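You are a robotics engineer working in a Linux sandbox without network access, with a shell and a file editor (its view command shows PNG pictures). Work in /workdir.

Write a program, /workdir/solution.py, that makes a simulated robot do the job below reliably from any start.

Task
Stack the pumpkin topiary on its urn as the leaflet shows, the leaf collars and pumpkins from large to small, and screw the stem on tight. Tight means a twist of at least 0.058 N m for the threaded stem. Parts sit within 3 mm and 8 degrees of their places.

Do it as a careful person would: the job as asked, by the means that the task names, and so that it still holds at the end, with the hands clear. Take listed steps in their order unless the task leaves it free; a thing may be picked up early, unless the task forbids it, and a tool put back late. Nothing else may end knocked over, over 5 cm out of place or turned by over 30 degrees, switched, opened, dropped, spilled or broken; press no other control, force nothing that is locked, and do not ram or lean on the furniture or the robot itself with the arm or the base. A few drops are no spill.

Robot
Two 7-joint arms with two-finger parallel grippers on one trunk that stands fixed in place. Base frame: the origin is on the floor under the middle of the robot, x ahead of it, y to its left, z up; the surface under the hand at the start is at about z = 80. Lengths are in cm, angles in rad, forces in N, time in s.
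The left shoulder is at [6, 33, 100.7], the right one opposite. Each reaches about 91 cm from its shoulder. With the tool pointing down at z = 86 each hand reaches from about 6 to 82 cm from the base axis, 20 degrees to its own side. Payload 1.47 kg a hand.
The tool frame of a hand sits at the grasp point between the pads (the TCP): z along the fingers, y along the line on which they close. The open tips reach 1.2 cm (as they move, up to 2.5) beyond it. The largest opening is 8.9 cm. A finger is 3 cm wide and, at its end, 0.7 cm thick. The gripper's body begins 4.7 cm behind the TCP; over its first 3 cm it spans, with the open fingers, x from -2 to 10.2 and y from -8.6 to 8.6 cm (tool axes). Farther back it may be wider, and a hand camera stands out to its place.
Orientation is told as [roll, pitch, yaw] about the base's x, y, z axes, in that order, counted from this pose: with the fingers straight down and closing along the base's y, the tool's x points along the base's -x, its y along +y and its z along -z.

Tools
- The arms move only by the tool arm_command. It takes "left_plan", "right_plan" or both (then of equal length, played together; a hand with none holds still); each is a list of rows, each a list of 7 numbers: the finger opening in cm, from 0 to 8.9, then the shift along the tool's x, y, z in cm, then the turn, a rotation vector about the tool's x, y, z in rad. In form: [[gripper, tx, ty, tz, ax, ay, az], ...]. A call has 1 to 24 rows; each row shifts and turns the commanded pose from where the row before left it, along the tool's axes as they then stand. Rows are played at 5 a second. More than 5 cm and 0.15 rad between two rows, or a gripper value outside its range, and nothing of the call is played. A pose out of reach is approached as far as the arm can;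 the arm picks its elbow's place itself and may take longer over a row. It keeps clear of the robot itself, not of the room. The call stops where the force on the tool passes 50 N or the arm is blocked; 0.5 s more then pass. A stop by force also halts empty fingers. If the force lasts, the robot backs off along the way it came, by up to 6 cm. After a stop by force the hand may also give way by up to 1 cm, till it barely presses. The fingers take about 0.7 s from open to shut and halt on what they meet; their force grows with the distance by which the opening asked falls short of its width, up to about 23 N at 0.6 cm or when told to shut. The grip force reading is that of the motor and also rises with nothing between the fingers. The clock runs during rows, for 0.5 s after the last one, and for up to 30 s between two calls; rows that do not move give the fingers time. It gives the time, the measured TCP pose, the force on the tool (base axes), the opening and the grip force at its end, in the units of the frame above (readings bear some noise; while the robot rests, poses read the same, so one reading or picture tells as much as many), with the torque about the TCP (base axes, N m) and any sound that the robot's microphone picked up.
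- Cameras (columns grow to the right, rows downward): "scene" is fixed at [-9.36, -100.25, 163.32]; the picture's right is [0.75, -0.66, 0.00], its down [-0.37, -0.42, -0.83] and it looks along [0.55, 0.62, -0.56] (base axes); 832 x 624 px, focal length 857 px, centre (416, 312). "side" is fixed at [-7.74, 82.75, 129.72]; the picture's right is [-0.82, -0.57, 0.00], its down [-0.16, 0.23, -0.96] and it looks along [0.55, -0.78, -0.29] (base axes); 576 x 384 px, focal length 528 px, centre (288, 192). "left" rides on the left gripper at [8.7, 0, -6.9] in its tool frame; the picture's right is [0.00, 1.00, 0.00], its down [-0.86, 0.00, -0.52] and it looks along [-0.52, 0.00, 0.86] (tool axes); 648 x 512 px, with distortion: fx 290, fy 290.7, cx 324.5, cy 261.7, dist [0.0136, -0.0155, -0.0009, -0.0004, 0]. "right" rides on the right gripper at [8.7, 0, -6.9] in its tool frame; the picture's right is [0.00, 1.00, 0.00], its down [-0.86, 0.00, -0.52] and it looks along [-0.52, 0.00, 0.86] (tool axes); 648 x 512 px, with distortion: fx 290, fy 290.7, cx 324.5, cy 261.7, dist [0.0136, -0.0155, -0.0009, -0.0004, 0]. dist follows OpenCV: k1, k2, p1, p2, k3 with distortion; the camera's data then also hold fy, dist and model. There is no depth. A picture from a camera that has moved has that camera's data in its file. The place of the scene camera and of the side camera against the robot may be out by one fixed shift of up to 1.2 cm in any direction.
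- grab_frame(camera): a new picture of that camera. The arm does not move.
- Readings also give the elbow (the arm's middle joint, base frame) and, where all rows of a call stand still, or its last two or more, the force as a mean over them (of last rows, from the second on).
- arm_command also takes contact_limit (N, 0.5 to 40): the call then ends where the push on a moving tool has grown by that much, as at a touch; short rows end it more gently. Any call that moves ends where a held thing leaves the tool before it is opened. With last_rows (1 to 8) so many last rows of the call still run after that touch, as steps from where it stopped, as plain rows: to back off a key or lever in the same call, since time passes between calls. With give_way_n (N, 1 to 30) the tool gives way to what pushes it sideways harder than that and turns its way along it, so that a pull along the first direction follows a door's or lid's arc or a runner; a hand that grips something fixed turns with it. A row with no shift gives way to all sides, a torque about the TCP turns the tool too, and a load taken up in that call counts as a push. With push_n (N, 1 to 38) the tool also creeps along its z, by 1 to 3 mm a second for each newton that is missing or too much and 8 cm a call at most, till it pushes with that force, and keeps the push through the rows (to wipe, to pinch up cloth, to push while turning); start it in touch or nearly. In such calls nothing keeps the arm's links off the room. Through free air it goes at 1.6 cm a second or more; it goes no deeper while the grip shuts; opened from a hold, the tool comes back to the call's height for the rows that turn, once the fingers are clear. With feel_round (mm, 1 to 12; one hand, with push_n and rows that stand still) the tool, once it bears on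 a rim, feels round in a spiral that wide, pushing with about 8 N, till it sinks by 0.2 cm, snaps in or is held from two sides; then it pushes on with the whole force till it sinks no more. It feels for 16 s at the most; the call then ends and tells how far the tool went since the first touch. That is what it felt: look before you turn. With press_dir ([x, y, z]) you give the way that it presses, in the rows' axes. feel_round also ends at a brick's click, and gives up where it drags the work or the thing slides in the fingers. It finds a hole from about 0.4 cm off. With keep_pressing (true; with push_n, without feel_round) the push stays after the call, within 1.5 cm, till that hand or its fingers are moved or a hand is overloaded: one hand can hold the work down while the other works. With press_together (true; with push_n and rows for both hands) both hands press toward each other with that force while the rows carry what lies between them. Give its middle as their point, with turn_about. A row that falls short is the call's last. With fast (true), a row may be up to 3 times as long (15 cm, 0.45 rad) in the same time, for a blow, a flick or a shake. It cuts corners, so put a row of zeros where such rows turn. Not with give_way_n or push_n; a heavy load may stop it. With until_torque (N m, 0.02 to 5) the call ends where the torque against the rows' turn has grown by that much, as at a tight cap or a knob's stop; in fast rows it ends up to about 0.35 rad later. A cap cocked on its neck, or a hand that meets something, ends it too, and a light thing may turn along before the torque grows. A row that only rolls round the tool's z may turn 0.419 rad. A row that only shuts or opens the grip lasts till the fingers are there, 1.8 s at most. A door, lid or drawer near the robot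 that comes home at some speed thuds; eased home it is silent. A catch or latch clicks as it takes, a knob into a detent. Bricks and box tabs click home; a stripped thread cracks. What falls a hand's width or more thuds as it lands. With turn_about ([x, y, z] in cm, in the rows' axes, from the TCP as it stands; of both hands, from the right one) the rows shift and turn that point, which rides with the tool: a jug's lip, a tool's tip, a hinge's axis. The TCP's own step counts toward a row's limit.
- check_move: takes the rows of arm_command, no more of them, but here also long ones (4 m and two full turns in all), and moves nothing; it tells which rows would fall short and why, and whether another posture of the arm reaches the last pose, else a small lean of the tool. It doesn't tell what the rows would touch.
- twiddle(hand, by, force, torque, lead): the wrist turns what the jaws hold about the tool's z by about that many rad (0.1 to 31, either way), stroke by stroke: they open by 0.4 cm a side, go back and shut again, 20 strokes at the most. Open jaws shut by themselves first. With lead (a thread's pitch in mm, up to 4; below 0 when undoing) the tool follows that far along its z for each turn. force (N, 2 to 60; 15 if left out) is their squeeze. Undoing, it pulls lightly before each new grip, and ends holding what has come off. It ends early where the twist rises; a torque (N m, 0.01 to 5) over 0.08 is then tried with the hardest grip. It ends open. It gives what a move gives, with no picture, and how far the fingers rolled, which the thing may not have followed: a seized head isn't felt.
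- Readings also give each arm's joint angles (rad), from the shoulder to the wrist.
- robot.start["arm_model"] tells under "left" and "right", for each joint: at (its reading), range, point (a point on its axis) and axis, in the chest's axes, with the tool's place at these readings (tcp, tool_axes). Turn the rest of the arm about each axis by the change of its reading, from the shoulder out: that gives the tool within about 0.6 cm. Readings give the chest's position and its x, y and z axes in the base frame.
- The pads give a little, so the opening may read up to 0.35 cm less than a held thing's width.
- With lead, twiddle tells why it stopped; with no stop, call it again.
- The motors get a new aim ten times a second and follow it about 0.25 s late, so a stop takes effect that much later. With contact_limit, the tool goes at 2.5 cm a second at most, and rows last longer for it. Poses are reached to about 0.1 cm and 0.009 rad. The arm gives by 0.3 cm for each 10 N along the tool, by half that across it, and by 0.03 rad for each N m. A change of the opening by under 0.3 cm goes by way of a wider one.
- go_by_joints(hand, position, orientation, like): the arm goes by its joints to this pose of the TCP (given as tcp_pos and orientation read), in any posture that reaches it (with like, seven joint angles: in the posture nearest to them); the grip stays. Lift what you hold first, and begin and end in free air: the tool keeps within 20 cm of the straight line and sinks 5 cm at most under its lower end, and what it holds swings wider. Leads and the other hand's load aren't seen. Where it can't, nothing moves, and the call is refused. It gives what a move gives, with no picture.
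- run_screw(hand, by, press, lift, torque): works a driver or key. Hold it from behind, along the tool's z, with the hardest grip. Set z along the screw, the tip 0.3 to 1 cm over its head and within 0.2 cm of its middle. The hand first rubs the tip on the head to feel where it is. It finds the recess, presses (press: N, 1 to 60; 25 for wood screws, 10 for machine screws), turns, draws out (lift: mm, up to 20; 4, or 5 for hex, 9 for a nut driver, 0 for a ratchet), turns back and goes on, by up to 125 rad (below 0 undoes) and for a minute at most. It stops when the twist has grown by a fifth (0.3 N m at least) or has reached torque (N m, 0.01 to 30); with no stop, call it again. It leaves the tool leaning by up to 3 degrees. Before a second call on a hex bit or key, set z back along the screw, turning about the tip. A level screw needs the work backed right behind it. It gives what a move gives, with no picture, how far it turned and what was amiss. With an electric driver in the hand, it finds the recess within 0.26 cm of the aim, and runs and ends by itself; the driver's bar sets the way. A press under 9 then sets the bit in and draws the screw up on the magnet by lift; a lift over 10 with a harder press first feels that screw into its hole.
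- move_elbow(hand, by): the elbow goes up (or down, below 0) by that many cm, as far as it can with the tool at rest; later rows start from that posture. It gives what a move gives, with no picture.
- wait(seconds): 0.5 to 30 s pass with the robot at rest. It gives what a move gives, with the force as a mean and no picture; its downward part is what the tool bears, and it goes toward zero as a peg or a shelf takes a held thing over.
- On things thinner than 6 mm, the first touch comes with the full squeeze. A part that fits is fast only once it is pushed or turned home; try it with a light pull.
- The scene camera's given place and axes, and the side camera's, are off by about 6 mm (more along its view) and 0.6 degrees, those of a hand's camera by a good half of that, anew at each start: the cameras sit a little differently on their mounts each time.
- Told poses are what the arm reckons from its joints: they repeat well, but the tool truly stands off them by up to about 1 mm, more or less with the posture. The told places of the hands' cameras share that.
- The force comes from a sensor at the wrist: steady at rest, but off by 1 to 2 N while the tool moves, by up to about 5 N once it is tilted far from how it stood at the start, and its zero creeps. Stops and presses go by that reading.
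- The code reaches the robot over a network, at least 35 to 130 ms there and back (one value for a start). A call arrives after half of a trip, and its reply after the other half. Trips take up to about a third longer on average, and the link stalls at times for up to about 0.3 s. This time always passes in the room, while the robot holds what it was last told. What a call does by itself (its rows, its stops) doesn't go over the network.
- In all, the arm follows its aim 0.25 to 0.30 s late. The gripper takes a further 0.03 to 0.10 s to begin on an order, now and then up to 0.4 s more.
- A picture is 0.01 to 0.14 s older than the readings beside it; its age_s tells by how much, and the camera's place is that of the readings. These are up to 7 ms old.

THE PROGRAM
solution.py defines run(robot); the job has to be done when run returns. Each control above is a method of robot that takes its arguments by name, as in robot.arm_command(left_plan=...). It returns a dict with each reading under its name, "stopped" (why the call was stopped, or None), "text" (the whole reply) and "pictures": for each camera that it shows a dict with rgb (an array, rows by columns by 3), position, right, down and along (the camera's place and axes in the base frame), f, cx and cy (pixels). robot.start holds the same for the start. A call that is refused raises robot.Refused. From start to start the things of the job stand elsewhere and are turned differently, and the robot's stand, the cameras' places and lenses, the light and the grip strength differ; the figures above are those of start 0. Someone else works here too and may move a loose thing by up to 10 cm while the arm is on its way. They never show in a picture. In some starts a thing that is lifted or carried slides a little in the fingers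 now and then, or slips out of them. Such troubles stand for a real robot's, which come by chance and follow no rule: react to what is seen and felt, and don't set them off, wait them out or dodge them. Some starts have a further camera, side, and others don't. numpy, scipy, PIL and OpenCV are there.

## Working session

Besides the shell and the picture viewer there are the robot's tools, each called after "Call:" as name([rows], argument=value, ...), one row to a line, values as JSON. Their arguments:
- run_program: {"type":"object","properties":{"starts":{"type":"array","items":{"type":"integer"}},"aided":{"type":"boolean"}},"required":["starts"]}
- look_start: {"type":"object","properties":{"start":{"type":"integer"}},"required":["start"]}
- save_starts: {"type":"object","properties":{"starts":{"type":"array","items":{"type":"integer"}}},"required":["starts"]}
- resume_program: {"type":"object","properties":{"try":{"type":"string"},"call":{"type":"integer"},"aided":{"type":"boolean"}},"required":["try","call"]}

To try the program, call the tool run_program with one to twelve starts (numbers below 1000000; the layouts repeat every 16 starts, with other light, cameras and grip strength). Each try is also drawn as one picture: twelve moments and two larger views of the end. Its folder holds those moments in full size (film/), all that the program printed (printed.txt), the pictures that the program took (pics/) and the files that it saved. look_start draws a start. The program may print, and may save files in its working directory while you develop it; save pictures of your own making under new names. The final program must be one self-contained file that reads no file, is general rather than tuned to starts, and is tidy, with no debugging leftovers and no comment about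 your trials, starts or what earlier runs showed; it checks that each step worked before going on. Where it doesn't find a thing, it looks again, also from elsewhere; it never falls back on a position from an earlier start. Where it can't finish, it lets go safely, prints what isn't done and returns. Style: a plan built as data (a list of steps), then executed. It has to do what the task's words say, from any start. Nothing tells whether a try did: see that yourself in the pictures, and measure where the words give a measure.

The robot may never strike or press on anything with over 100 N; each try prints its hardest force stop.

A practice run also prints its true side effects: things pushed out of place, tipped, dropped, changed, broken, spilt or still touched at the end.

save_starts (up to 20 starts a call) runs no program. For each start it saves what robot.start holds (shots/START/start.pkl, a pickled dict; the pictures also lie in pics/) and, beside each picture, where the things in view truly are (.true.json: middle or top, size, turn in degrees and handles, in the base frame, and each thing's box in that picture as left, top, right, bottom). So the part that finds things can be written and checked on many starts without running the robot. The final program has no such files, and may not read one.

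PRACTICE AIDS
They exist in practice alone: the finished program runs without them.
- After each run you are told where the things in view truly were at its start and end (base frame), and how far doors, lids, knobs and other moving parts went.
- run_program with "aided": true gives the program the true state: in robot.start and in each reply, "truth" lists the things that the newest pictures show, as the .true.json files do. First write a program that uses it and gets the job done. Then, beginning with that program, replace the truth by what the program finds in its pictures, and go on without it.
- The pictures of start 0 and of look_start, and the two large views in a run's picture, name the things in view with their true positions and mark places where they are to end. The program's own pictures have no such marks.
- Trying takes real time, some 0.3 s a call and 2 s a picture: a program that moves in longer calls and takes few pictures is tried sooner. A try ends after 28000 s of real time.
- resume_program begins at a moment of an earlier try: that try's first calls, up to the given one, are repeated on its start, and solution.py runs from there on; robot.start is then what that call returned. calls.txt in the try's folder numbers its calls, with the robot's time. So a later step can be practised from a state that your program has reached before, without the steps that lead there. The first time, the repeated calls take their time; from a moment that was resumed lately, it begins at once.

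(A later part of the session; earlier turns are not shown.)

Call:
run_program(starts=[19,20,21,23,25,26,28,29,30,31,34], aided=true)

```text
start 19: the program ran to its end; ended at 95 s after 81 calls; force stops 0; side effects: none; picture: runs/008_start19/film.png
truly, at the start (base frame, cm): topiary urn middle [70.2, -13.7, 91.5], turned 180.0 degrees; leaf collar middle [75.2, -42.2, 81.7], turned 111.0 degrees; large topiary pumpkin middle [56.0, -15.0, 82.2], turned -37.0 degrees; leaf collar middle [68.7, -24.1, 80.8], turned -81.0 degrees; middle-sized topiary pumpkin middle [48.6, 4.1, 81.9], turned 161.0 degrees; leaf collar middle [58.4, -51.1, 81.7], turned -168.0 degrees; small topiary pumpkin middle [57.0, -25.2, 81.6], turned -130.0 degrees; threaded stem middle [65.1, -36.1, 82.6], turned -19.0 degrees; topiary collar board middle [69.0, -40.5, 80.4], turned -90.0 degrees; topiary pumpkin board middle [66.5, 6.6, 80.4], turned -95.0 degrees; middle bench drawer middle [50.7, -19.0, 66.9], slid to 0.0 (shut 0.0, open 36.0); fabric maple leaf middle [61.5, -61.3, 80.0], its own corners [[65.6, -59.9, 80.0], [57.8, -58.9, 80.0], [56.9, -63.3, 80.0], [65.4, -64.4, 80.0]], 100% lying open
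truly, at the end (base frame, cm): topiary urn middle [70.2, -13.7, 91.5], turned 180.0 degrees; leaf collar middle [75.2, -42.2, 81.7], turned 111.0 degrees; large topiary pumpkin middle [56.0, -15.0, 82.2], turned -37.0 degrees; leaf collar middle [68.7, -24.1, 80.8], turned -81.0 degrees; middle-sized topiary pumpkin middle [48.6, 4.1, 81.9], turned 161.0 degrees; leaf collar middle [58.4, -51.1, 81.7], turned -168.0 degrees; small topiary pumpkin middle [57.0, -25.2, 81.6], turned -130.0 degrees; threaded stem middle [65.1, -36.1, 82.6], turned -19.0 degrees; topiary collar board middle [69.0, -40.5, 80.4], turned -90.0 degrees; fabric maple leaf middle [61.5, -61.3, 80.0], its own corners [[65.6, -59.9, 80.0], [57.8, -58.9, 80.0], [56.9, -63.3, 80.0], [65.4, -64.4, 80.0]], 100% lying open; fabric maple leaf middle [75.2, -60.2, 80.0], its own corners [[76.9, -64.2, 80.0], [77.3, -56.4, 80.0], [72.9, -55.8, 80.0], [72.4, -64.3, 80.0]], 100% lying open; middle bench drawer middle [50.7, -19.0, 66.9], slid to 0.0 (shut 0.0, open 36.0); fabric maple leaf middle [68.2, -70.1, 80.0], its own corners [[68.4, -74.5, 80.0], [71.6, -67.2, 80.0], [67.6, -65.1, 80.0], [64.2, -73.0, 80.0]], 100% lying open; fabric maple leaf middle [60.9, -80.8, 80.0], its own corners [[65.2, -80.9, 80.0], [58.3, -77.2, 80.0], [55.9, -81.0, 80.0], [63.5, -85.0, 80.0]], 100% lying open; fabric maple leaf middle [86.7, -63.5, 80.0], its own corners [[88.8, -67.4, 80.0], [88.5, -59.5, 80.0], [84.0, -59.4, 80.0], [84.3, -67.9, 80.0]], 100% lying open; fabric maple leaf middle [79.7, -73.7, 80.0], its own corners [[80.2, -78.1, 80.0], [82.9, -70.7, 80.0], [78.8, -68.8, 80.0], [75.8, -76.8, 80.0]], 100% lying open
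truly, parts that move: middle bench drawer slides from 0 (shut) to 360 (open) mm: 0 at the start, 0 to 0 on the way, 0 at the end; left bench drawer slides from 0 (shut) to 360 (open) mm: 0 at the start, 0 to 0 on the way, 0 at the end; lantern door turns from 0 (shut) to 120 (open) degrees: 0 at the start, 0 to 0 on the way, 0 at the end; right bench drawer slides from 0 (shut) to 360 (open) mm: 0 at the start, 0 to 0 on the way, 0 at the end

start 20: the program ran to its end; ended at 84 s after 73 calls; force stops 0; side effects: none; picture: runs/008_start20/film.png
truly, at the start (base frame, cm): topiary urn middle [56.9, -15.9, 91.5], turned 88.0 degrees; leaf collar middle [59.1, -33.4, 81.7], turned -59.0 degrees; large topiary pumpkin middle [44.8, -2.8, 82.2], turned -175.0 degrees; leaf collar middle [46.6, -30.0, 81.5], turned -69.0 degrees; middle-sized topiary pumpkin middle [71.8, 12.7, 82.3], turned -122.0 degrees; leaf collar middle [53.6, -54.1, 81.7], turned -101.0 degrees; small topiary pumpkin middle [46.5, -19.9, 81.6], turned -143.0 degrees; threaded stem middle [68.5, -18.8, 81.7], turned 117.0 degrees; topiary collar board middle [55.4, -42.8, 80.4], turned -90.0 degrees; topiary pumpkin board middle [60.5, 8.0, 80.4], turned -88.0 degrees; mini pumpkin middle [51.7, 28.0, 83.6], turned 118.0 degrees; middle bench drawer middle [40.7, -19.0, 66.9], slid to 0.0 (shut 0.0, open 36.0); mini pumpkin middle [58.0, 29.5, 83.6], turned -5.0 degrees
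truly, at the end (base frame, cm): topiary urn middle [56.9, -15.9, 91.5], turned 88.0 degrees; leaf collar middle [59.1, -33.4, 81.7], turned -59.0 degrees; large topiary pumpkin middle [44.8, -2.8, 82.2], turned -175.0 degrees; leaf collar middle [46.6, -30.0, 81.5], turned -69.0 degrees; middle-sized topiary pumpkin middle [71.8, 12.7, 82.3], turned -122.0 degrees; leaf collar middle [53.6, -54.1, 81.7], turned -101.0 degrees; small topiary pumpkin middle [46.5, -19.9, 81.6], turned -143.0 degrees; threaded stem middle [68.5, -18.8, 81.7], turned 117.0 degrees; fabric maple leaf middle [51.5, -61.3, 80.0], its own corners [[55.6, -59.9, 80.0], [47.8, -58.9, 80.0], [46.9, -63.3, 80.0], [55.4, -64.4, 80.0]], 100% lying open; fabric maple leaf middle [58.2, -70.1, 80.0], its own corners [[58.4, -74.5, 80.0], [61.6, -67.2, 80.0], [57.6, -65.1, 80.0], [54.2, -73.0, 80.0]], 100% lying open; topiary collar board middle [55.4, -42.8, 80.4], turned -90.0 degrees; fabric maple leaf middle [65.2, -60.2, 80.0], its own corners [[66.9, -64.2, 80.0], [67.3, -56.4, 80.0], [62.9, -55.8, 80.0], [62.4, -64.3, 80.0]], 100% lying open; fabric maple leaf middle [50.9, -80.8, 80.0], its own corners [[55.2, -80.9, 80.0], [48.3, -77.2, 80.0], [45.9, -81.0, 80.0], [53.5, -85.0, 80.0]], 100% lying open; fabric maple leaf middle [69.7, -73.7, 80.0], its own corners [[70.2, -78.1, 80.0], [72.9, -70.7, 80.0], [68.8, -68.8, 80.0], [65.8, -76.8, 80.0]], 100% lying open; right bench drawer middle [40.7, -80.3, 66.9], slid to 0.0 (shut 0.0, open 36.0); fabric maple leaf middle [76.7, -63.5, 80.0], its own corners [[78.8, -67.4, 80.0], [78.5, -59.5, 80.0], [74.0, -59.4, 80.0], [74.3, -67.9, 80.0]], 100% lying open
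truly, parts that move: middle bench drawer slides from 0 (shut) to 360 (open) mm: 0 at the start, 0 to 0 on the way, 0 at the end; lantern door turns from 0 (shut) to 120 (open) degrees: 0 at the start, 0 to 0 on the way, 0 at the end; left bench drawer slides from 0 (shut) to 360 (open) mm: 0 at the start, 0 to 0 on the way, 0 at the end; right bench drawer slides from 0 (shut) to 360 (open) mm: 0 at the start, 0 to 0 on the way, 0 at the end

start 21: the program ran to its end; ended at 74 s after 74 calls; force stops 0; side effects: none; picture: runs/008_start21/film.png
truly, at the start (base frame, cm): topiary urn middle [48.5, -12.6, 91.5], turned 34.0 degrees; leaf collar middle [61.3, -50.7, 81.7], turned -22.0 degrees; large topiary pumpkin middle [47.8, 13.1, 83.1], turned -20.0 degrees; leaf collar middle [63.0, -21.9, 80.8], turned 9.0 degrees; middle-sized topiary pumpkin middle [66.3, -10.1, 81.9], turned -8.0 degrees; leaf collar middle [48.4, -42.3, 81.7], turned 97.0 degrees; small topiary pumpkin middle [44.2, -0.9, 82.1], turned 62.0 degrees; threaded stem middle [58.0, -41.3, 82.6], turned -12.0 degrees; mini pumpkin middle [51.7, 28.0, 83.6], turned 118.0 degrees; topiary pumpkin board middle [57.5, 6.8, 80.4], turned -81.0 degrees; mini pumpkin middle [58.0, 29.5, 83.6], turned -5.0 degrees; topiary collar board middle [58.7, -42.1, 80.4], turned -95.0 degrees; wooden crate middle [55.0, 36.0, 85.5], turned 0.0 degrees; tall foam gourd middle [57.0, 36.7, 87.5], turned -76.0 degrees; middle bench drawer middle [40.7, -19.0, 66.9], slid to 0.0 (shut 0.0, open 36.0)
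truly, at the end (base frame, cm): topiary urn middle [48.5, -12.6, 91.5], turned 34.0 degrees; leaf collar middle [61.3, -50.7, 81.7], turned -22.0 degrees; large topiary pumpkin middle [47.8, 13.1, 83.1], turned -20.0 degrees; leaf collar middle [63.0, -21.9, 80.8], turned 9.0 degrees; middle-sized topiary pumpkin middle [66.3, -10.1, 81.9], turned -8.0 degrees; leaf collar middle [48.4, -42.3, 81.7], turned 97.0 degrees; small topiary pumpkin middle [44.2, -0.9, 82.1], turned 62.0 degrees; threaded stem middle [58.0, -41.3, 82.6], turned -12.0 degrees; fabric maple leaf middle [51.5, -61.3, 80.0], its own corners [[55.6, -59.9, 80.0], [47.8, -58.9, 80.0], [46.9, -63.3, 80.0], [55.4, -64.4, 80.0]], 100% lying open; fabric maple leaf middle [65.2, -60.2, 80.0], its own corners [[66.9, -64.2, 80.0], [67.3, -56.4, 80.0], [62.9, -55.8, 80.0], [62.4, -64.3, 80.0]], 100% lying open; fabric maple leaf middle [58.2, -70.1, 80.0], its own corners [[58.4, -74.5, 80.0], [61.6, -67.2, 80.0], [57.6, -65.1, 80.0], [54.2, -73.0, 80.0]], 100% lying open; topiary collar board middle [58.7, -42.1, 80.4], turned -95.0 degrees; fabric maple leaf middle [69.7, -73.7, 80.0], its own corners [[70.2, -78.1, 80.0], [72.9, -70.7, 80.0], [68.8, -68.8, 80.0], [65.8, -76.8, 80.0]], 100% lying open; fabric maple leaf middle [50.9, -80.8, 80.0], its own corners [[55.2, -80.9, 80.0], [48.3, -77.2, 80.0], [45.9, -81.0, 80.0], [53.5, -85.0, 80.0]], 100% lying open; fabric maple leaf middle [76.7, -63.5, 80.0], its own corners [[78.8, -67.4, 80.0], [78.5, -59.5, 80.0], [74.0, -59.4, 80.0], [74.3, -67.9, 80.0]], 100% lying open; fabric maple leaf middle [81.5, -76.9, 80.0], its own corners [[78.2, -74.0, 80.0], [81.2, -81.3, 80.0], [85.5, -79.8, 80.0], [82.2, -71.9, 80.0]], 100% lying open
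truly, parts that move: middle bench drawer slides from 0 (shut) to 360 (open) mm: 0 at the start, 0 to 0 on the way, 0 at the end; lantern door turns from 0 (shut) to 120 (open) degrees: 0 at the start, 0 to 0 on the way, 0 at the end; left bench drawer slides from 0 (shut) to 360 (open) mm: 0 at the start, 0 to 0 on the way, 0 at the end

start 23: the program ran to its end; ended at 93 s after 83 calls; force stops 0; side effects: none; picture: runs/008_start23/film.png
truly, at the start (base frame, cm): topiary urn middle [66.7, -2.6, 91.5], turned -174.0 degrees; leaf collar middle [68.7, -36.8, 81.7], turned -170.0 degrees; large topiary pumpkin middle [55.5, 6.5, 82.2], turned -82.0 degrees; leaf collar middle [70.8, -16.4, 81.7], turned 166.0 degrees; middle-sized topiary pumpkin middle [55.1, 15.7, 81.9], turned -92.0 degrees; leaf collar middle [55.9, -39.1, 81.5], turned -117.0 degrees; small topiary pumpkin middle [72.8, 15.1, 82.5], turned 8.0 degrees; threaded stem middle [76.2, 4.0, 81.7], turned -134.0 degrees; topiary pumpkin board middle [67.0, 21.5, 80.4], turned -81.0 degrees; mini pumpkin middle [61.7, 43.0, 83.6], turned 118.0 degrees
truly, at the end (base frame, cm): topiary urn middle [66.7, -2.6, 91.5], turned -174.0 degrees; leaf collar middle [68.7, -36.8, 81.7], turned -170.0 degrees; large topiary pumpkin middle [55.5, 6.5, 82.2], turned -82.0 degrees; leaf collar middle [70.8, -16.4, 81.7], turned 166.0 degrees; middle-sized topiary pumpkin middle [51.1, 18.9, 81.9], turned -93.0 degrees; leaf collar middle [55.9, -39.1, 81.5], turned -117.0 degrees; small topiary pumpkin middle [72.8, 15.1, 82.5], turned 8.0 degrees; threaded stem middle [76.2, 4.0, 81.7], turned -134.0 degrees; fabric maple leaf middle [61.5, -46.3, 80.0], its own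 corners [[65.6, -44.9, 80.0], [57.8, -43.9, 80.0], [56.9, -48.3, 80.0], [65.4, -49.4, 80.0]], 100% lying open; fabric maple leaf middle [68.2, -55.1, 80.0], its own corners [[68.4, -59.5, 80.0], [71.6, -52.2, 80.0], [67.6, -50.1, 80.0], [64.2, -58.0, 80.0]], 100% lying open; fabric maple leaf middle [60.9, -65.8, 80.0], its own corners [[65.2, -65.9, 80.0], [58.3, -62.2, 80.0], [55.9, -66.0, 80.0], [63.5, -70.0, 80.0]], 100% lying open; topiary collar board middle [67.4, -27.0, 80.4], turned -91.0 degrees; fabric maple leaf middle [75.2, -45.2, 80.0], its own corners [[76.9, -49.2, 80.0], [77.3, -41.4, 80.0], [72.9, -40.8, 80.0], [72.4, -49.3, 80.0]], 100% lying open; fabric maple leaf middle [79.7, -58.7, 80.0], its own corners [[80.2, -63.1, 80.0], [82.9, -55.7, 80.0], [78.8, -53.8, 80.0], [75.8, -61.8, 80.0]], 100% lying open; fabric maple leaf middle [86.7, -48.5, 80.0], its own corners [[88.8, -52.4, 80.0], [88.5, -44.5, 80.0], [84.0, -44.4, 80.0], [84.3, -52.9, 80.0]], 100% lying open
truly, parts that move: middle bench drawer slides from 0 (shut) to 360 (open) mm: 0 at the start, 0 to 0 on the way, 0 at the end; left bench drawer slides from 0 (shut) to 360 (open) mm: 0 at the start, 0 to 0 on the way, 0 at the end

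start 25: the program ran to its end; ended at 101 s after 88 calls; force stops 0; side effects: none; picture: runs/008_start25/film.png
truly, at the start (base frame, cm): topiary urn middle [60.3, -21.8, 91.5], turned -88.0 degrees; leaf collar middle [56.1, -58.2, 81.2], turned 132.0 degrees; large topiary pumpkin middle [49.0, 10.1, 82.7], turned -6.0 degrees; leaf collar middle [47.5, -14.0, 80.8], turned 84.0 degrees; middle-sized topiary pumpkin middle [60.5, 3.0, 82.8], turned -101.0 degrees; leaf collar middle [44.8, -33.2, 81.4], turned 60.0 degrees; small topiary pumpkin middle [45.8, -22.9, 81.6], turned -115.0 degrees; threaded stem middle [69.0, -18.3, 81.7], turned -60.0 degrees; mini pumpkin middle [51.7, 23.0, 83.6], turned 118.0 degrees; mini pumpkin middle [58.0, 24.5, 83.6], turned -5.0 degrees; wooden crate middle [55.0, 31.0, 85.5], turned 0.0 degrees; topiary pumpkin board middle [59.7, 0.1, 80.4], turned -93.0 degrees; tall foam gourd middle [57.0, 31.7, 87.5], turned -76.0 degrees
truly, at the end (base frame, cm): topiary urn middle [60.3, -21.8, 91.5], turned -88.0 degrees; leaf collar middle [56.1, -58.2, 81.2], turned 132.0 degrees; large topiary pumpkin middle [49.0, 10.1, 82.7], turned -6.0 degrees; leaf collar middle [47.5, -14.0, 80.8], turned 84.0 degrees; middle-sized topiary pumpkin middle [60.5, 3.0, 82.8], turned -101.0 degrees; leaf collar middle [44.8, -33.2, 81.4], turned 60.0 degrees; small topiary pumpkin middle [45.8, -22.9, 81.6], turned -115.0 degrees; threaded stem middle [69.0, -18.3, 81.7], turned -60.0 degrees; topiary collar board middle [55.4, -43.8, 80.4], turned -102.0 degrees; fabric maple leaf middle [65.2, -65.2, 80.0], its own corners [[66.9, -69.2, 80.0], [67.3, -61.4, 80.0], [62.9, -60.8, 80.0], [62.4, -69.3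, 80.0]], 100% lying open; fabric maple leaf middle [51.5, -66.3, 80.0], its own corners [[55.6, -64.9, 80.0], [47.8, -63.9, 80.0], [46.9, -68.3, 80.0], [55.4, -69.4, 80.0]], 100% lying open; fabric maple leaf middle [76.7, -68.5, 80.0], its own corners [[78.8, -72.4, 80.0], [78.5, -64.5, 80.0], [74.0, -64.4, 80.0], [74.3, -72.9, 80.0]], 100% lying open; fabric maple leaf middle [58.2, -75.1, 80.0], its own corners [[58.4, -79.5, 80.0], [61.6, -72.2, 80.0], [57.6, -70.1, 80.0], [54.2, -78.0, 80.0]], 100% lying open; large pine cone middle [87.5, -63.4, 83.1], turned 0.0 degrees; fabric maple leaf middle [69.7, -78.7, 80.0], its own corners [[70.2, -83.1, 80.0], [72.9, -75.7, 80.0], [68.8, -73.8, 80.0], [65.8, -81.8, 80.0]], 100% lying open; topiary leaflet middle [83.8, -20.4, 93.3], turned -91.0 degrees
truly, parts that move: lantern door turns from 0 (shut) to 120 (open) degrees: 0 at the start, 0 to 0 on the way, 0 at the end; middle bench drawer slides from 0 (shut) to 360 (open) mm: 0 at the start, 0 to 0 on the way, 0 at the end

start 26: the program ran to its end; ended at 97 s after 86 calls; force stops 0; side effects: none; picture: runs/008_start26/film.png
truly, at the start (base frame, cm): topiary urn middle [58.2, -16.8, 91.5], turned 64.0 degrees; leaf collar middle [65.3, -51.4, 81.7], turned 101.0 degrees; large topiary pumpkin middle [54.4, 14.1, 83.1], turned -152.0 degrees; leaf collar middle [44.8, -31.9, 81.4], turned -7.0 degrees; middle-sized topiary pumpkin middle [60.3, -2.4, 82.8], turned -107.0 degrees; leaf collar middle [44.8, -22.3, 80.8], turned 164.0 degrees; small topiary pumpkin middle [45.4, -4.3, 81.6], turned -132.0 degrees; threaded stem middle [47.6, -55.8, 80.9], turned 167.0 degrees; mini pumpkin middle [51.7, 28.0, 83.6],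 turned 118.0 degrees; mini pumpkin middle [58.0, 29.5, 83.6], turned -5.0 degrees; topiary pumpkin board middle [60.7, 6.5, 80.4], turned -91.0 degrees; tall foam gourd middle [57.0, 36.7, 87.5], turned -76.0 degrees; wooden crate middle [55.0, 36.0, 85.5], turned 0.0 degrees
truly, at the end (base frame, cm): topiary urn middle [58.2, -16.8, 91.5], turned 64.0 degrees; leaf collar middle [65.3, -51.4, 81.7], turned 101.0 degrees; large topiary pumpkin middle [54.4, 14.1, 83.1], turned -152.0 degrees; leaf collar middle [44.8, -31.9, 81.4], turned -7.0 degrees; middle-sized topiary pumpkin middle [60.3, -2.4, 82.8], turned -107.0 degrees; leaf collar middle [44.8, -22.3, 80.8], turned 164.0 degrees; small topiary pumpkin middle [45.4, -4.3, 81.6], turned -132.0 degrees; threaded stem middle [47.6, -55.8, 80.9], turned 167.0 degrees; fabric maple leaf middle [51.5, -61.3, 80.0], its own corners [[55.6, -59.9, 80.0], [47.8, -58.9, 80.0], [46.9, -63.3, 80.0], [55.4, -64.4, 80.0]], 100% lying open; fabric maple leaf middle [58.2, -70.1, 80.0], its own corners [[58.4, -74.5, 80.0], [61.6, -67.2, 80.0], [57.6, -65.1, 80.0], [54.2, -73.0, 80.0]], 100% lying open; fabric maple leaf middle [50.9, -80.8, 80.0], its own corners [[55.2, -80.9, 80.0], [48.3, -77.2, 80.0], [45.9, -81.0, 80.0], [53.5, -85.0, 80.0]], 100% lying open; fabric maple leaf middle [65.2, -60.2, 80.0], its own corners [[66.9, -64.2, 80.0], [67.3, -56.4, 80.0], [62.9, -55.8, 80.0], [62.4, -64.3, 80.0]], 100% lying open; right bench drawer middle [40.7, -80.3, 66.9], slid to 0.0 (shut 0.0, open 36.0); topiary collar board middle [57.7, -40.8, 80.4], turned -88.0 degrees; fabric maple leaf middle [69.7, -73.7, 80.0], its own corners [[70.2, -78.1, 80.0], [72.9, -70.7, 80.0], [68.8, -68.8, 80.0], [65.8, -76.8, 80.0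]], 100% lying open; fabric maple leaf middle [76.7, -63.5, 80.0], its own corners [[78.8, -67.4, 80.0], [78.5, -59.5, 80.0], [74.0, -59.4, 80.0], [74.3, -67.9, 80.0]], 100% lying open
truly, parts that move: lantern door turns from 0 (shut) to 120 (open) degrees: 0 at the start, 0 to 0 on the way, 0 at the end; middle bench drawer slides from 0 (shut) to 360 (open) mm: 0 at the start, 0 to 0 on the way, 0 at the end; left bench drawer slides from 0 (shut) to 360 (open) mm: 0 at the start, 0 to 0 on the way, 0 at the end; right bench drawer slides from 0 (shut) to 360 (open) mm: 0 at the start, 0 to 0 on the way, 0 at the end

start 28: the program ran to its end; ended at 98 s after 84 calls; force stops 0; side effects: none; picture: runs/008_start28/film.png
truly, at the start (base frame, cm): topiary urn middle [67.5, 1.9, 91.5], turned 79.0 degrees; leaf collar middle [71.2, -40.2, 81.3], turned -81.0 degrees; large topiary pumpkin middle [54.3, 27.8, 83.1], turned -178.0 degrees; leaf collar middle [49.1, -20.6, 81.1], turned -9.0 degrees; middle-sized topiary pumpkin middle [49.8, -2.1, 81.9], turned -38.0 degrees; leaf collar middle [51.6, -39.9, 81.4], turned -55.0 degrees; small topiary pumpkin middle [60.2, 14.3, 82.5], turned -157.0 degrees; threaded stem middle [58.1, -7.1, 81.7], turned 145.0 degrees; topiary pumpkin board middle [61.1, 22.6, 80.4], turned -96.0 degrees; mini pumpkin middle [56.7, 43.0, 83.6], turned 118.0 degrees; mini pumpkin middle [63.0, 44.5, 83.6], turned -5.0 degrees; wooden crate middle [60.0, 51.0, 85.5], turned 0.0 degrees; tall foam gourd middle [62.0, 51.7, 87.5], turned -76.0 degrees; topiary collar board middle [62.6, -26.8, 80.4], turned -89.0 degrees
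truly, at the end (base frame, cm): topiary urn middle [67.5, 1.9, 91.5], turned 79.0 degrees; leaf collar middle [71.2, -40.2, 81.3], turned -81.0 degrees; large topiary pumpkin middle [54.3, 27.8, 83.1], turned -178.0 degrees; leaf collar middle [49.1, -20.6, 81.1], turned -9.0 degrees; middle-sized topiary pumpkin middle [49.8, -2.1, 81.9], turned -38.0 degrees; leaf collar middle [51.6, -39.9, 81.4], turned -55.0 degrees; small topiary pumpkin middle [60.2, 14.3, 82.5], turned -157.0 degrees; threaded stem middle [58.1, -7.1, 81.7], turned 145.0 degrees; fabric maple leaf middle [56.5, -46.3, 80.0], its own corners [[60.6, -44.9, 80.0], [52.8, -43.9, 80.0], [51.9, -48.3, 80.0], [60.4, -49.4, 80.0]], 100% lying open; fabric maple leaf middle [70.1, -45.3, 80.0], its own corners [[71.9, -49.3, 80.0], [72.3, -41.4, 80.0], [67.8, -40.9, 80.0], [67.4, -49.4, 80.0]], 100% lying open; fabric maple leaf middle [63.2, -55.1, 80.0], its own corners [[63.4, -59.5, 80.0], [66.6, -52.2, 80.0], [62.6, -50.1, 80.0], [59.2, -58.0, 80.0]], 100% lying open; fabric maple leaf middle [74.7, -58.7, 80.0], its own corners [[75.2, -63.1, 80.0], [77.9, -55.7, 80.0], [73.8, -53.8, 80.0], [70.8, -61.8, 80.0]], 100% lying open; topiary collar board middle [62.6, -26.8, 80.4], turned -89.0 degrees; fabric maple leaf middle [81.7, -48.5, 80.0], its own corners [[83.8, -52.4, 80.0], [83.5, -44.5, 80.0], [79.0, -44.4, 80.0], [79.3, -52.9, 80.0]], 100% lying open; fabric maple leaf middle [55.9, -65.8, 80.0], its own corners [[60.2, -65.9, 80.0], [53.3, -62.2, 80.0], [50.9, -66.0, 80.0], [58.5, -70.0, 80.0]], 100% lying open; fabric maple leaf middle [86.5, -61.9, 80.0], its own corners [[83.2, -59.0, 80.0], [86.2, -66.3, 80.0], [90.5, -64.8, 80.0], [87.2, -56.9, 80.0]], 100% lying open
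truly, parts that move: lantern door turns from 0 (shut) to 120 (open) degrees: 0 at the start, 0 to 0 on the way, 0 at the end; middle bench drawer slides from 0 (shut) to 360 (open) mm: 0 at the start, 0 to 0 on the way, 0 at the end; left bench drawer slides from 0 (shut) to 360 (open) mm: 0 at the start, 0 to 0 on the way, 0 at the end; right bench drawer slides from 0 (shut) to 360 (open) mm: 0 at the start, 0 to 0 on the way, 0 at the end

start 29: the program ran to its end; ended at 98 s after 84 calls; force stops 0; side effects: none; picture: runs/008_start29/film.png
truly, at the start (base frame, cm): topiary urn middle [46.8, -4.8, 91.5], turned 83.0 degrees; leaf collar middle [51.9, -45.0, 81.2], turned -28.0 degrees; large topiary pumpkin middle [44.0, 23.8, 82.6], turned 97.0 degrees; leaf collar middle [66.2, -9.3, 80.8], turned -13.0 degrees; middle-sized topiary pumpkin middle [76.3, 18.7, 81.9], turned 54.0 degrees; leaf collar middle [45.6, -24.5, 81.4], turned 44.0 degrees; small topiary pumpkin middle [55.0, 2.1, 81.6], turned 170.0 degrees; threaded stem middle [63.5, 1.4, 81.7], turned -115.0 degrees; mini pumpkin middle [51.7, 38.0, 83.6], turned 118.0 degrees; topiary pumpkin board middle [56.0, 17.6, 80.4], turned -87.0 degrees; mini pumpkin middle [58.0, 39.5, 83.6], turned -5.0 degrees; tall foam gourd middle [57.0, 46.7, 87.5], turned -76.0 degrees; wooden crate middle [55.0, 46.0, 85.5], turned 0.0 degrees; topiary collar board middle [58.8, -30.6, 80.4], turned -87.0 degrees; middle bench drawer middle [40.7, -9.0, 66.9], slid to 0.0 (shut 0.0, open 36.0)
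truly, at the end (base frame, cm): topiary urn middle [46.8, -4.8, 91.5], turned 83.0 degrees; leaf collar middle [51.9, -45.0, 81.2], turned -28.0 degrees; large topiary pumpkin middle [44.0, 23.8, 82.6], turned 97.0 degrees; leaf collar middle [66.2, -9.3, 80.8], turned -13.0 degrees; middle-sized topiary pumpkin middle [76.3, 18.7, 81.9], turned 54.0 degrees; leaf collar middle [45.6, -24.5, 81.4], turned 44.0 degrees; small topiary pumpkin middle [55.0, 2.1, 81.6], turned 170.0 degrees; threaded stem middle [63.5, 1.4, 81.7], turned -115.0 degrees; fabric maple leaf middle [51.5, -51.3, 80.0], its own corners [[55.6, -49.9, 80.0], [47.8, -48.9, 80.0], [46.9, -53.3, 80.0], [55.4, -54.4, 80.0]], 100% lying open; fabric maple leaf middle [58.2, -60.1, 80.0], its own corners [[58.4, -64.5, 80.0], [61.6, -57.2, 80.0], [57.6, -55.1, 80.0], [54.2, -63.0, 80.0]], 100% lying open; fabric maple leaf middle [65.2, -50.2, 80.0], its own corners [[66.9, -54.2, 80.0], [67.3, -46.4, 80.0], [62.9, -45.8, 80.0], [62.4, -54.3, 80.0]], 100% lying open; fabric maple leaf middle [50.9, -70.8, 80.0], its own corners [[55.2, -70.9, 80.0], [48.3, -67.2, 80.0], [45.9, -71.0, 80.0], [53.5, -75.0, 80.0]], 100% lying open; topiary collar board middle [58.8, -30.6, 80.4], turned -87.0 degrees; right bench drawer middle [40.7, -70.3, 66.9], slid to 0.0 (shut 0.0, open 36.0); fabric maple leaf middle [69.7, -63.7, 80.0], its own corners [[70.2, -68.1, 80.0], [72.9, -60.7, 80.0], [68.8, -58.8, 80.0], [65.8, -66.8, 80.0]], 100% lying open; fabric maple leaf middle [76.7, -53.5, 80.0], its own corners [[78.8, -57.4, 80.0], [78.5, -49.5, 80.0], [74.0, -49.4, 80.0], [74.3, -57.9, 80.0]], 100% lying open
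truly, parts that move: middle bench drawer slides from 0 (shut) to 360 (open) mm: 0 at the start, 0 to 0 on the way, 0 at the end; lantern door turns from 0 (shut) to 120 (open) degrees: 0 at the start, 0 to 0 on the way, 0 at the end; left bench drawer slides from 0 (shut) to 360 (open) mm: 0 at the start, 0 to 0 on the way, 0 at the end; right bench drawer slides from 0 (shut) to 360 (open) mm: 0 at the start, 0 to 0 on the way, 0 at the end

start 30: the program ran to its end; ended at 98 s after 86 calls; force stops 0; side effects: none; picture: runs/008_start30/film.png
truly, at the start (base frame, cm): topiary urn middle [62.7, -7.8, 91.5], turned -159.0 degrees; leaf collar middle [71.7, -40.4, 81.5], turned -12.0 degrees; large topiary pumpkin middle [49.7, 1.8, 83.1], turned -132.0 degrees; leaf collar middle [49.8, -26.9, 81.7], turned -52.0 degrees; middle-sized topiary pumpkin middle [64.1, 19.2, 82.8], turned -168.0 degrees; leaf collar middle [49.6, -42.6, 81.4], turned -11.0 degrees; small topiary pumpkin middle [64.7, -1.7, 81.6], turned 93.0 degrees; threaded stem middle [47.5, -8.9, 81.7], turned -76.0 degrees; mini pumpkin middle [51.7, 38.0, 83.6], turned 118.0 degrees; topiary pumpkin board middle [55.5, 12.0, 80.4], turned -79.0 degrees; mini pumpkin middle [58.0, 39.5, 83.6], turned -5.0 degrees; wooden crate middle [55.0, 46.0, 85.5], turned 0.0 degrees
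truly, at the end (base frame, cm): topiary urn middle [62.7, -7.8, 91.5], turned -159.0 degrees; leaf collar middle [71.7, -40.4, 81.5], turned -12.0 degrees; large topiary pumpkin middle [49.7, 1.8, 83.1], turned -132.0 degrees; leaf collar middle [49.8, -26.9, 81.7], turned -52.0 degrees; middle-sized topiary pumpkin middle [64.1, 19.2, 82.8], turned -168.0 degrees; leaf collar middle [49.6, -42.6, 81.4], turned -11.0 degrees; small topiary pumpkin middle [64.7, -1.7, 81.6], turned 93.0 degrees; threaded stem middle [47.5, -8.9, 81.7], turned -76.0 degrees; fabric maple leaf middle [51.5, -51.3, 80.0], its own corners [[55.6, -49.9, 80.0], [47.8, -48.9, 80.0], [46.9, -53.3, 80.0], [55.4, -54.4, 80.0]], 100% lying open; fabric maple leaf middle [58.2, -60.1, 80.0], its own corners [[58.4, -64.5, 80.0], [61.6, -57.2, 80.0], [57.6, -55.1, 80.0], [54.2, -63.0, 80.0]], 100% lying open; fabric maple leaf middle [65.2, -50.2, 80.0], its own corners [[66.9, -54.2, 80.0], [67.3, -46.4, 80.0], [62.9, -45.8, 80.0], [62.4, -54.3, 80.0]], 100% lying open; fabric maple leaf middle [50.9, -70.8, 80.0], its own corners [[55.2, -70.9, 80.0], [48.3, -67.2, 80.0], [45.9, -71.0, 80.0], [53.5, -75.0, 80.0]], 100% lying open; topiary collar board middle [59.3, -29.3, 80.4], turned -89.0 degrees; right bench drawer middle [40.7, -70.3, 66.9], slid to 0.0 (shut 0.0, open 36.0); fabric maple leaf middle [69.7, -63.7, 80.0], its own corners [[70.2, -68.1, 80.0], [72.9, -60.7, 80.0], [68.8, -58.8, 80.0], [65.8, -66.8, 80.0]], 100% lying open; fabric maple leaf middle [76.7, -53.5, 80.0], its own corners [[78.8, -57.4, 80.0], [78.5, -49.5, 80.0], [74.0, -49.4, 80.0], [74.3, -57.9, 80.0]], 100% lying open
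truly, parts that move: lantern door turns from 0 (shut) to 120 (open) degrees: 0 at the start, 0 to 0 on the way, 0 at the end; middle bench drawer slides from 0 (shut) to 360 (open) mm: 0 at the start, 0 to 0 on the way, 0 at the end; right bench drawer slides from 0 (shut) to 360 (open) mm: 0 at the start, 0 to 0 on the way, 0 at the end

start 31: the program ran to its end; ended at 90 s after 83 calls; force stops 0; side effects: none; picture: runs/008_start31/film.png
truly, at the start (base frame, cm): topiary urn middle [59.4, -0.1, 91.5], turned -80.0 degrees; leaf collar middle [60.0, -35.0, 81.7], turned 95.0 degrees; large topiary pumpkin middle [56.0, 22.9, 83.1], turned 15.0 degrees; leaf collar middle [51.0, -13.8, 81.6], turned -174.0 degrees; middle-sized topiary pumpkin middle [59.4, 9.8, 82.3], turned -173.0 degrees; leaf collar middle [47.2, -38.7, 81.5], turned 14.0 degrees; small topiary pumpkin middle [64.6, -9.7, 81.6], turned -8.0 degrees; threaded stem middle [47.3, -1.4, 81.7], turned -84.0 degrees; topiary pumpkin board middle [55.7, 20.4, 80.4], turned -74.0 degrees; topiary collar board middle [57.2, -27.0, 80.4], turned -96.0 degrees; middle bench drawer middle [40.7, -4.0, 66.9], slid to 0.0 (shut 0.0, open 36.0); mini pumpkin middle [51.7, 43.0, 83.6], turned 118.0 degrees
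truly, at the end (base frame, cm): topiary urn middle [59.4, -0.1, 91.5], turned -80.0 degrees; leaf collar middle [60.0, -35.0, 81.7], turned 95.0 degrees; large topiary pumpkin middle [56.0, 22.9, 83.1], turned 15.0 degrees; leaf collar middle [51.0, -13.8, 81.6], turned -174.0 degrees; middle-sized topiary pumpkin middle [59.4, 9.8, 82.3], turned -173.0 degrees; leaf collar middle [47.2, -38.7, 81.5], turned 14.0 degrees; small topiary pumpkin middle [57.8, -7.2, 81.6], turned -9.0 degrees; threaded stem middle [47.3, -1.4, 81.7], turned -84.0 degrees; fabric maple leaf middle [51.5, -46.3, 80.0], its own corners [[55.6, -44.9, 80.0], [47.8, -43.9, 80.0], [46.9, -48.3, 80.0], [55.4, -49.4, 80.0]], 100% lying open; fabric maple leaf middle [58.2, -55.1, 80.0], its own corners [[58.4, -59.5, 80.0], [61.6, -52.2, 80.0], [57.6, -50.1, 80.0], [54.2, -58.0, 80.0]], 100% lying open; topiary collar board middle [57.2, -27.0, 80.4], turned -96.0 degrees; fabric maple leaf middle [50.9, -65.8, 80.0], its own corners [[55.2, -65.9, 80.0], [48.3, -62.2, 80.0], [45.9, -66.0, 80.0], [53.5, -70.0, 80.0]], 100% lying open; fabric maple leaf middle [65.2, -45.2, 80.0], its own corners [[66.9, -49.2, 80.0], [67.3, -41.4, 80.0], [62.9, -40.8, 80.0], [62.4, -49.3, 80.0]], 100% lying open; wooden crate middle [55.0, 51.0, 85.5], turned 0.0 degrees; tall foam gourd middle [57.0, 51.7, 87.5], turned -76.0 degrees
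truly, parts that move: middle bench drawer slides from 0 (shut) to 360 (open) mm: 0 at the start, 0 to 0 on the way, 0 at the end; lantern door turns from 0 (shut) to 120 (open) degrees: 0 at the start, 0 to 0 on the way, 0 at the end; left bench drawer slides from 0 (shut) to 360 (open) mm: 0 at the start, 0 to 0 on the way, 0 at the end

start 34: the program ran to its end; ended at 96 s after 86 calls; force stops 0; side effects: none; picture: runs/008_start34/film.png
truly, at the start (base frame, cm): topiary urn middle [54.9, -14.8, 91.5], turned -149.0 degrees; leaf collar middle [65.8, -53.2, 81.5], turned 140.0 degrees; large topiary pumpkin middle [69.5, -4.2, 82.7], turned -4.0 degrees; leaf collar middle [55.6, -32.1, 81.7], turned 12.0 degrees; middle-sized topiary pumpkin middle [81.8, 15.2, 81.9], turned 176.0 degrees; leaf collar middle [52.8, -54.3, 81.5], turned 76.0 degrees; small topiary pumpkin middle [62.5, 13.4, 82.5], turned 97.0 degrees; threaded stem middle [52.8, -0.8, 80.9], turned -90.0 degrees; mini pumpkin middle [56.7, 28.0, 83.6], turned 118.0 degrees
truly, at the end (base frame, cm): topiary urn middle [54.9, -14.8, 91.5], turned -149.0 degrees; leaf collar middle [65.8, -53.2, 81.5], turned 140.0 degrees; large topiary pumpkin middle [69.5, -4.2, 82.7], turned -4.0 degrees; leaf collar middle [55.6, -32.1, 81.7], turned 12.0 degrees; middle-sized topiary pumpkin middle [80.1, 10.1, 81.9], turned 165.0 degrees; leaf collar middle [52.8, -54.3, 81.5], turned 76.0 degrees; small topiary pumpkin middle [62.5, 13.4, 82.5], turned 97.0 degrees; threaded stem middle [52.8, -0.8, 80.9], turned -90.0 degrees; topiary collar board middle [61.1, -40.7, 80.4], turned -86.0 degrees; fabric maple leaf middle [56.5, -61.3, 80.0], its own corners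 [[60.6, -59.9, 80.0], [52.8, -58.9, 80.0], [51.9, -63.3, 80.0], [60.4, -64.4, 80.0]], 100% lying open; fabric maple leaf middle [70.2, -60.2, 80.0], its own corners [[71.9, -64.2, 80.0], [72.3, -56.4, 80.0], [67.9, -55.8, 80.0], [67.4, -64.3, 80.0]], 100% lying open; fabric maple leaf middle [63.2, -70.1, 80.0], its own corners [[63.4, -74.5, 80.0], [66.6, -67.2, 80.0], [62.6, -65.1, 80.0], [59.2, -73.0, 80.0]], 100% lying open; middle bench drawer middle [45.7, -19.0, 66.9], slid to 0.0 (shut 0.0, open 36.0); fabric maple leaf middle [81.7, -63.5, 80.0], its own corners [[83.8, -67.4, 80.0], [83.5, -59.5, 80.0], [79.0, -59.4, 80.0], [79.3, -67.9, 80.0]], 100% lying open; fabric maple leaf middle [55.9, -80.8, 80.0], its own corners [[60.2, -80.9, 80.0], [53.3, -77.2, 80.0], [50.9, -81.0, 80.0], [58.5, -85.0, 80.0]], 100% lying open; fabric maple leaf middle [74.7, -73.7, 80.0], its own corners [[75.2, -78.1, 80.0], [77.9, -70.7, 80.0], [73.8, -68.8, 80.0], [70.8, -76.8, 80.0]], 100% lying open
truly, parts that move: lantern door turns from 0 (shut) to 120 (open) degrees: 0 at the start, 0 to 0 on the way, 0 at the end; middle bench drawer slides from 0 (shut) to 360 (open) mm: 0 at the start, 0 to 0 on the way, 0 at the end; right bench drawer slides from 0 (shut) to 360 (open) mm: 0 at the start, 0 to 0 on the way, 0 at the end
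```

```bash
cd /workdir && ls dev dev/src runs && wc -l dev/src/*.py
```

```text
dev:
__pycache__
aid.py
ba.py
ba_mounts.pkl
build.sh
collect.py
core.py
crops.py
data.py
fing.py
gm.py
kin.py
lib0.py
m0.png
m1.jpg
m1.png
m2.png
m3.png
src
sum.py
v.jpg
v2.jpg

dev/src:
10_geom.py
20_arm.py
30_space.py
35_view.py
40_hand.py
50_calib.py

runs:
002_start0
003_start3
004_start1
005_start1
006_start1
007_start16
007_start17
007_start18
008_start19
008_start20
008_start21
008_start23
008_start25
008_start26
008_start28
008_start29
008_start30
008_start31
008_start34
   95 dev/src/10_geom.py
  121 dev/src/20_arm.py
   46 dev/src/30_space.py
   55 dev/src/35_view.py
  195 dev/src/40_hand.py
   50 dev/src/50_calib.py
  562 total
```

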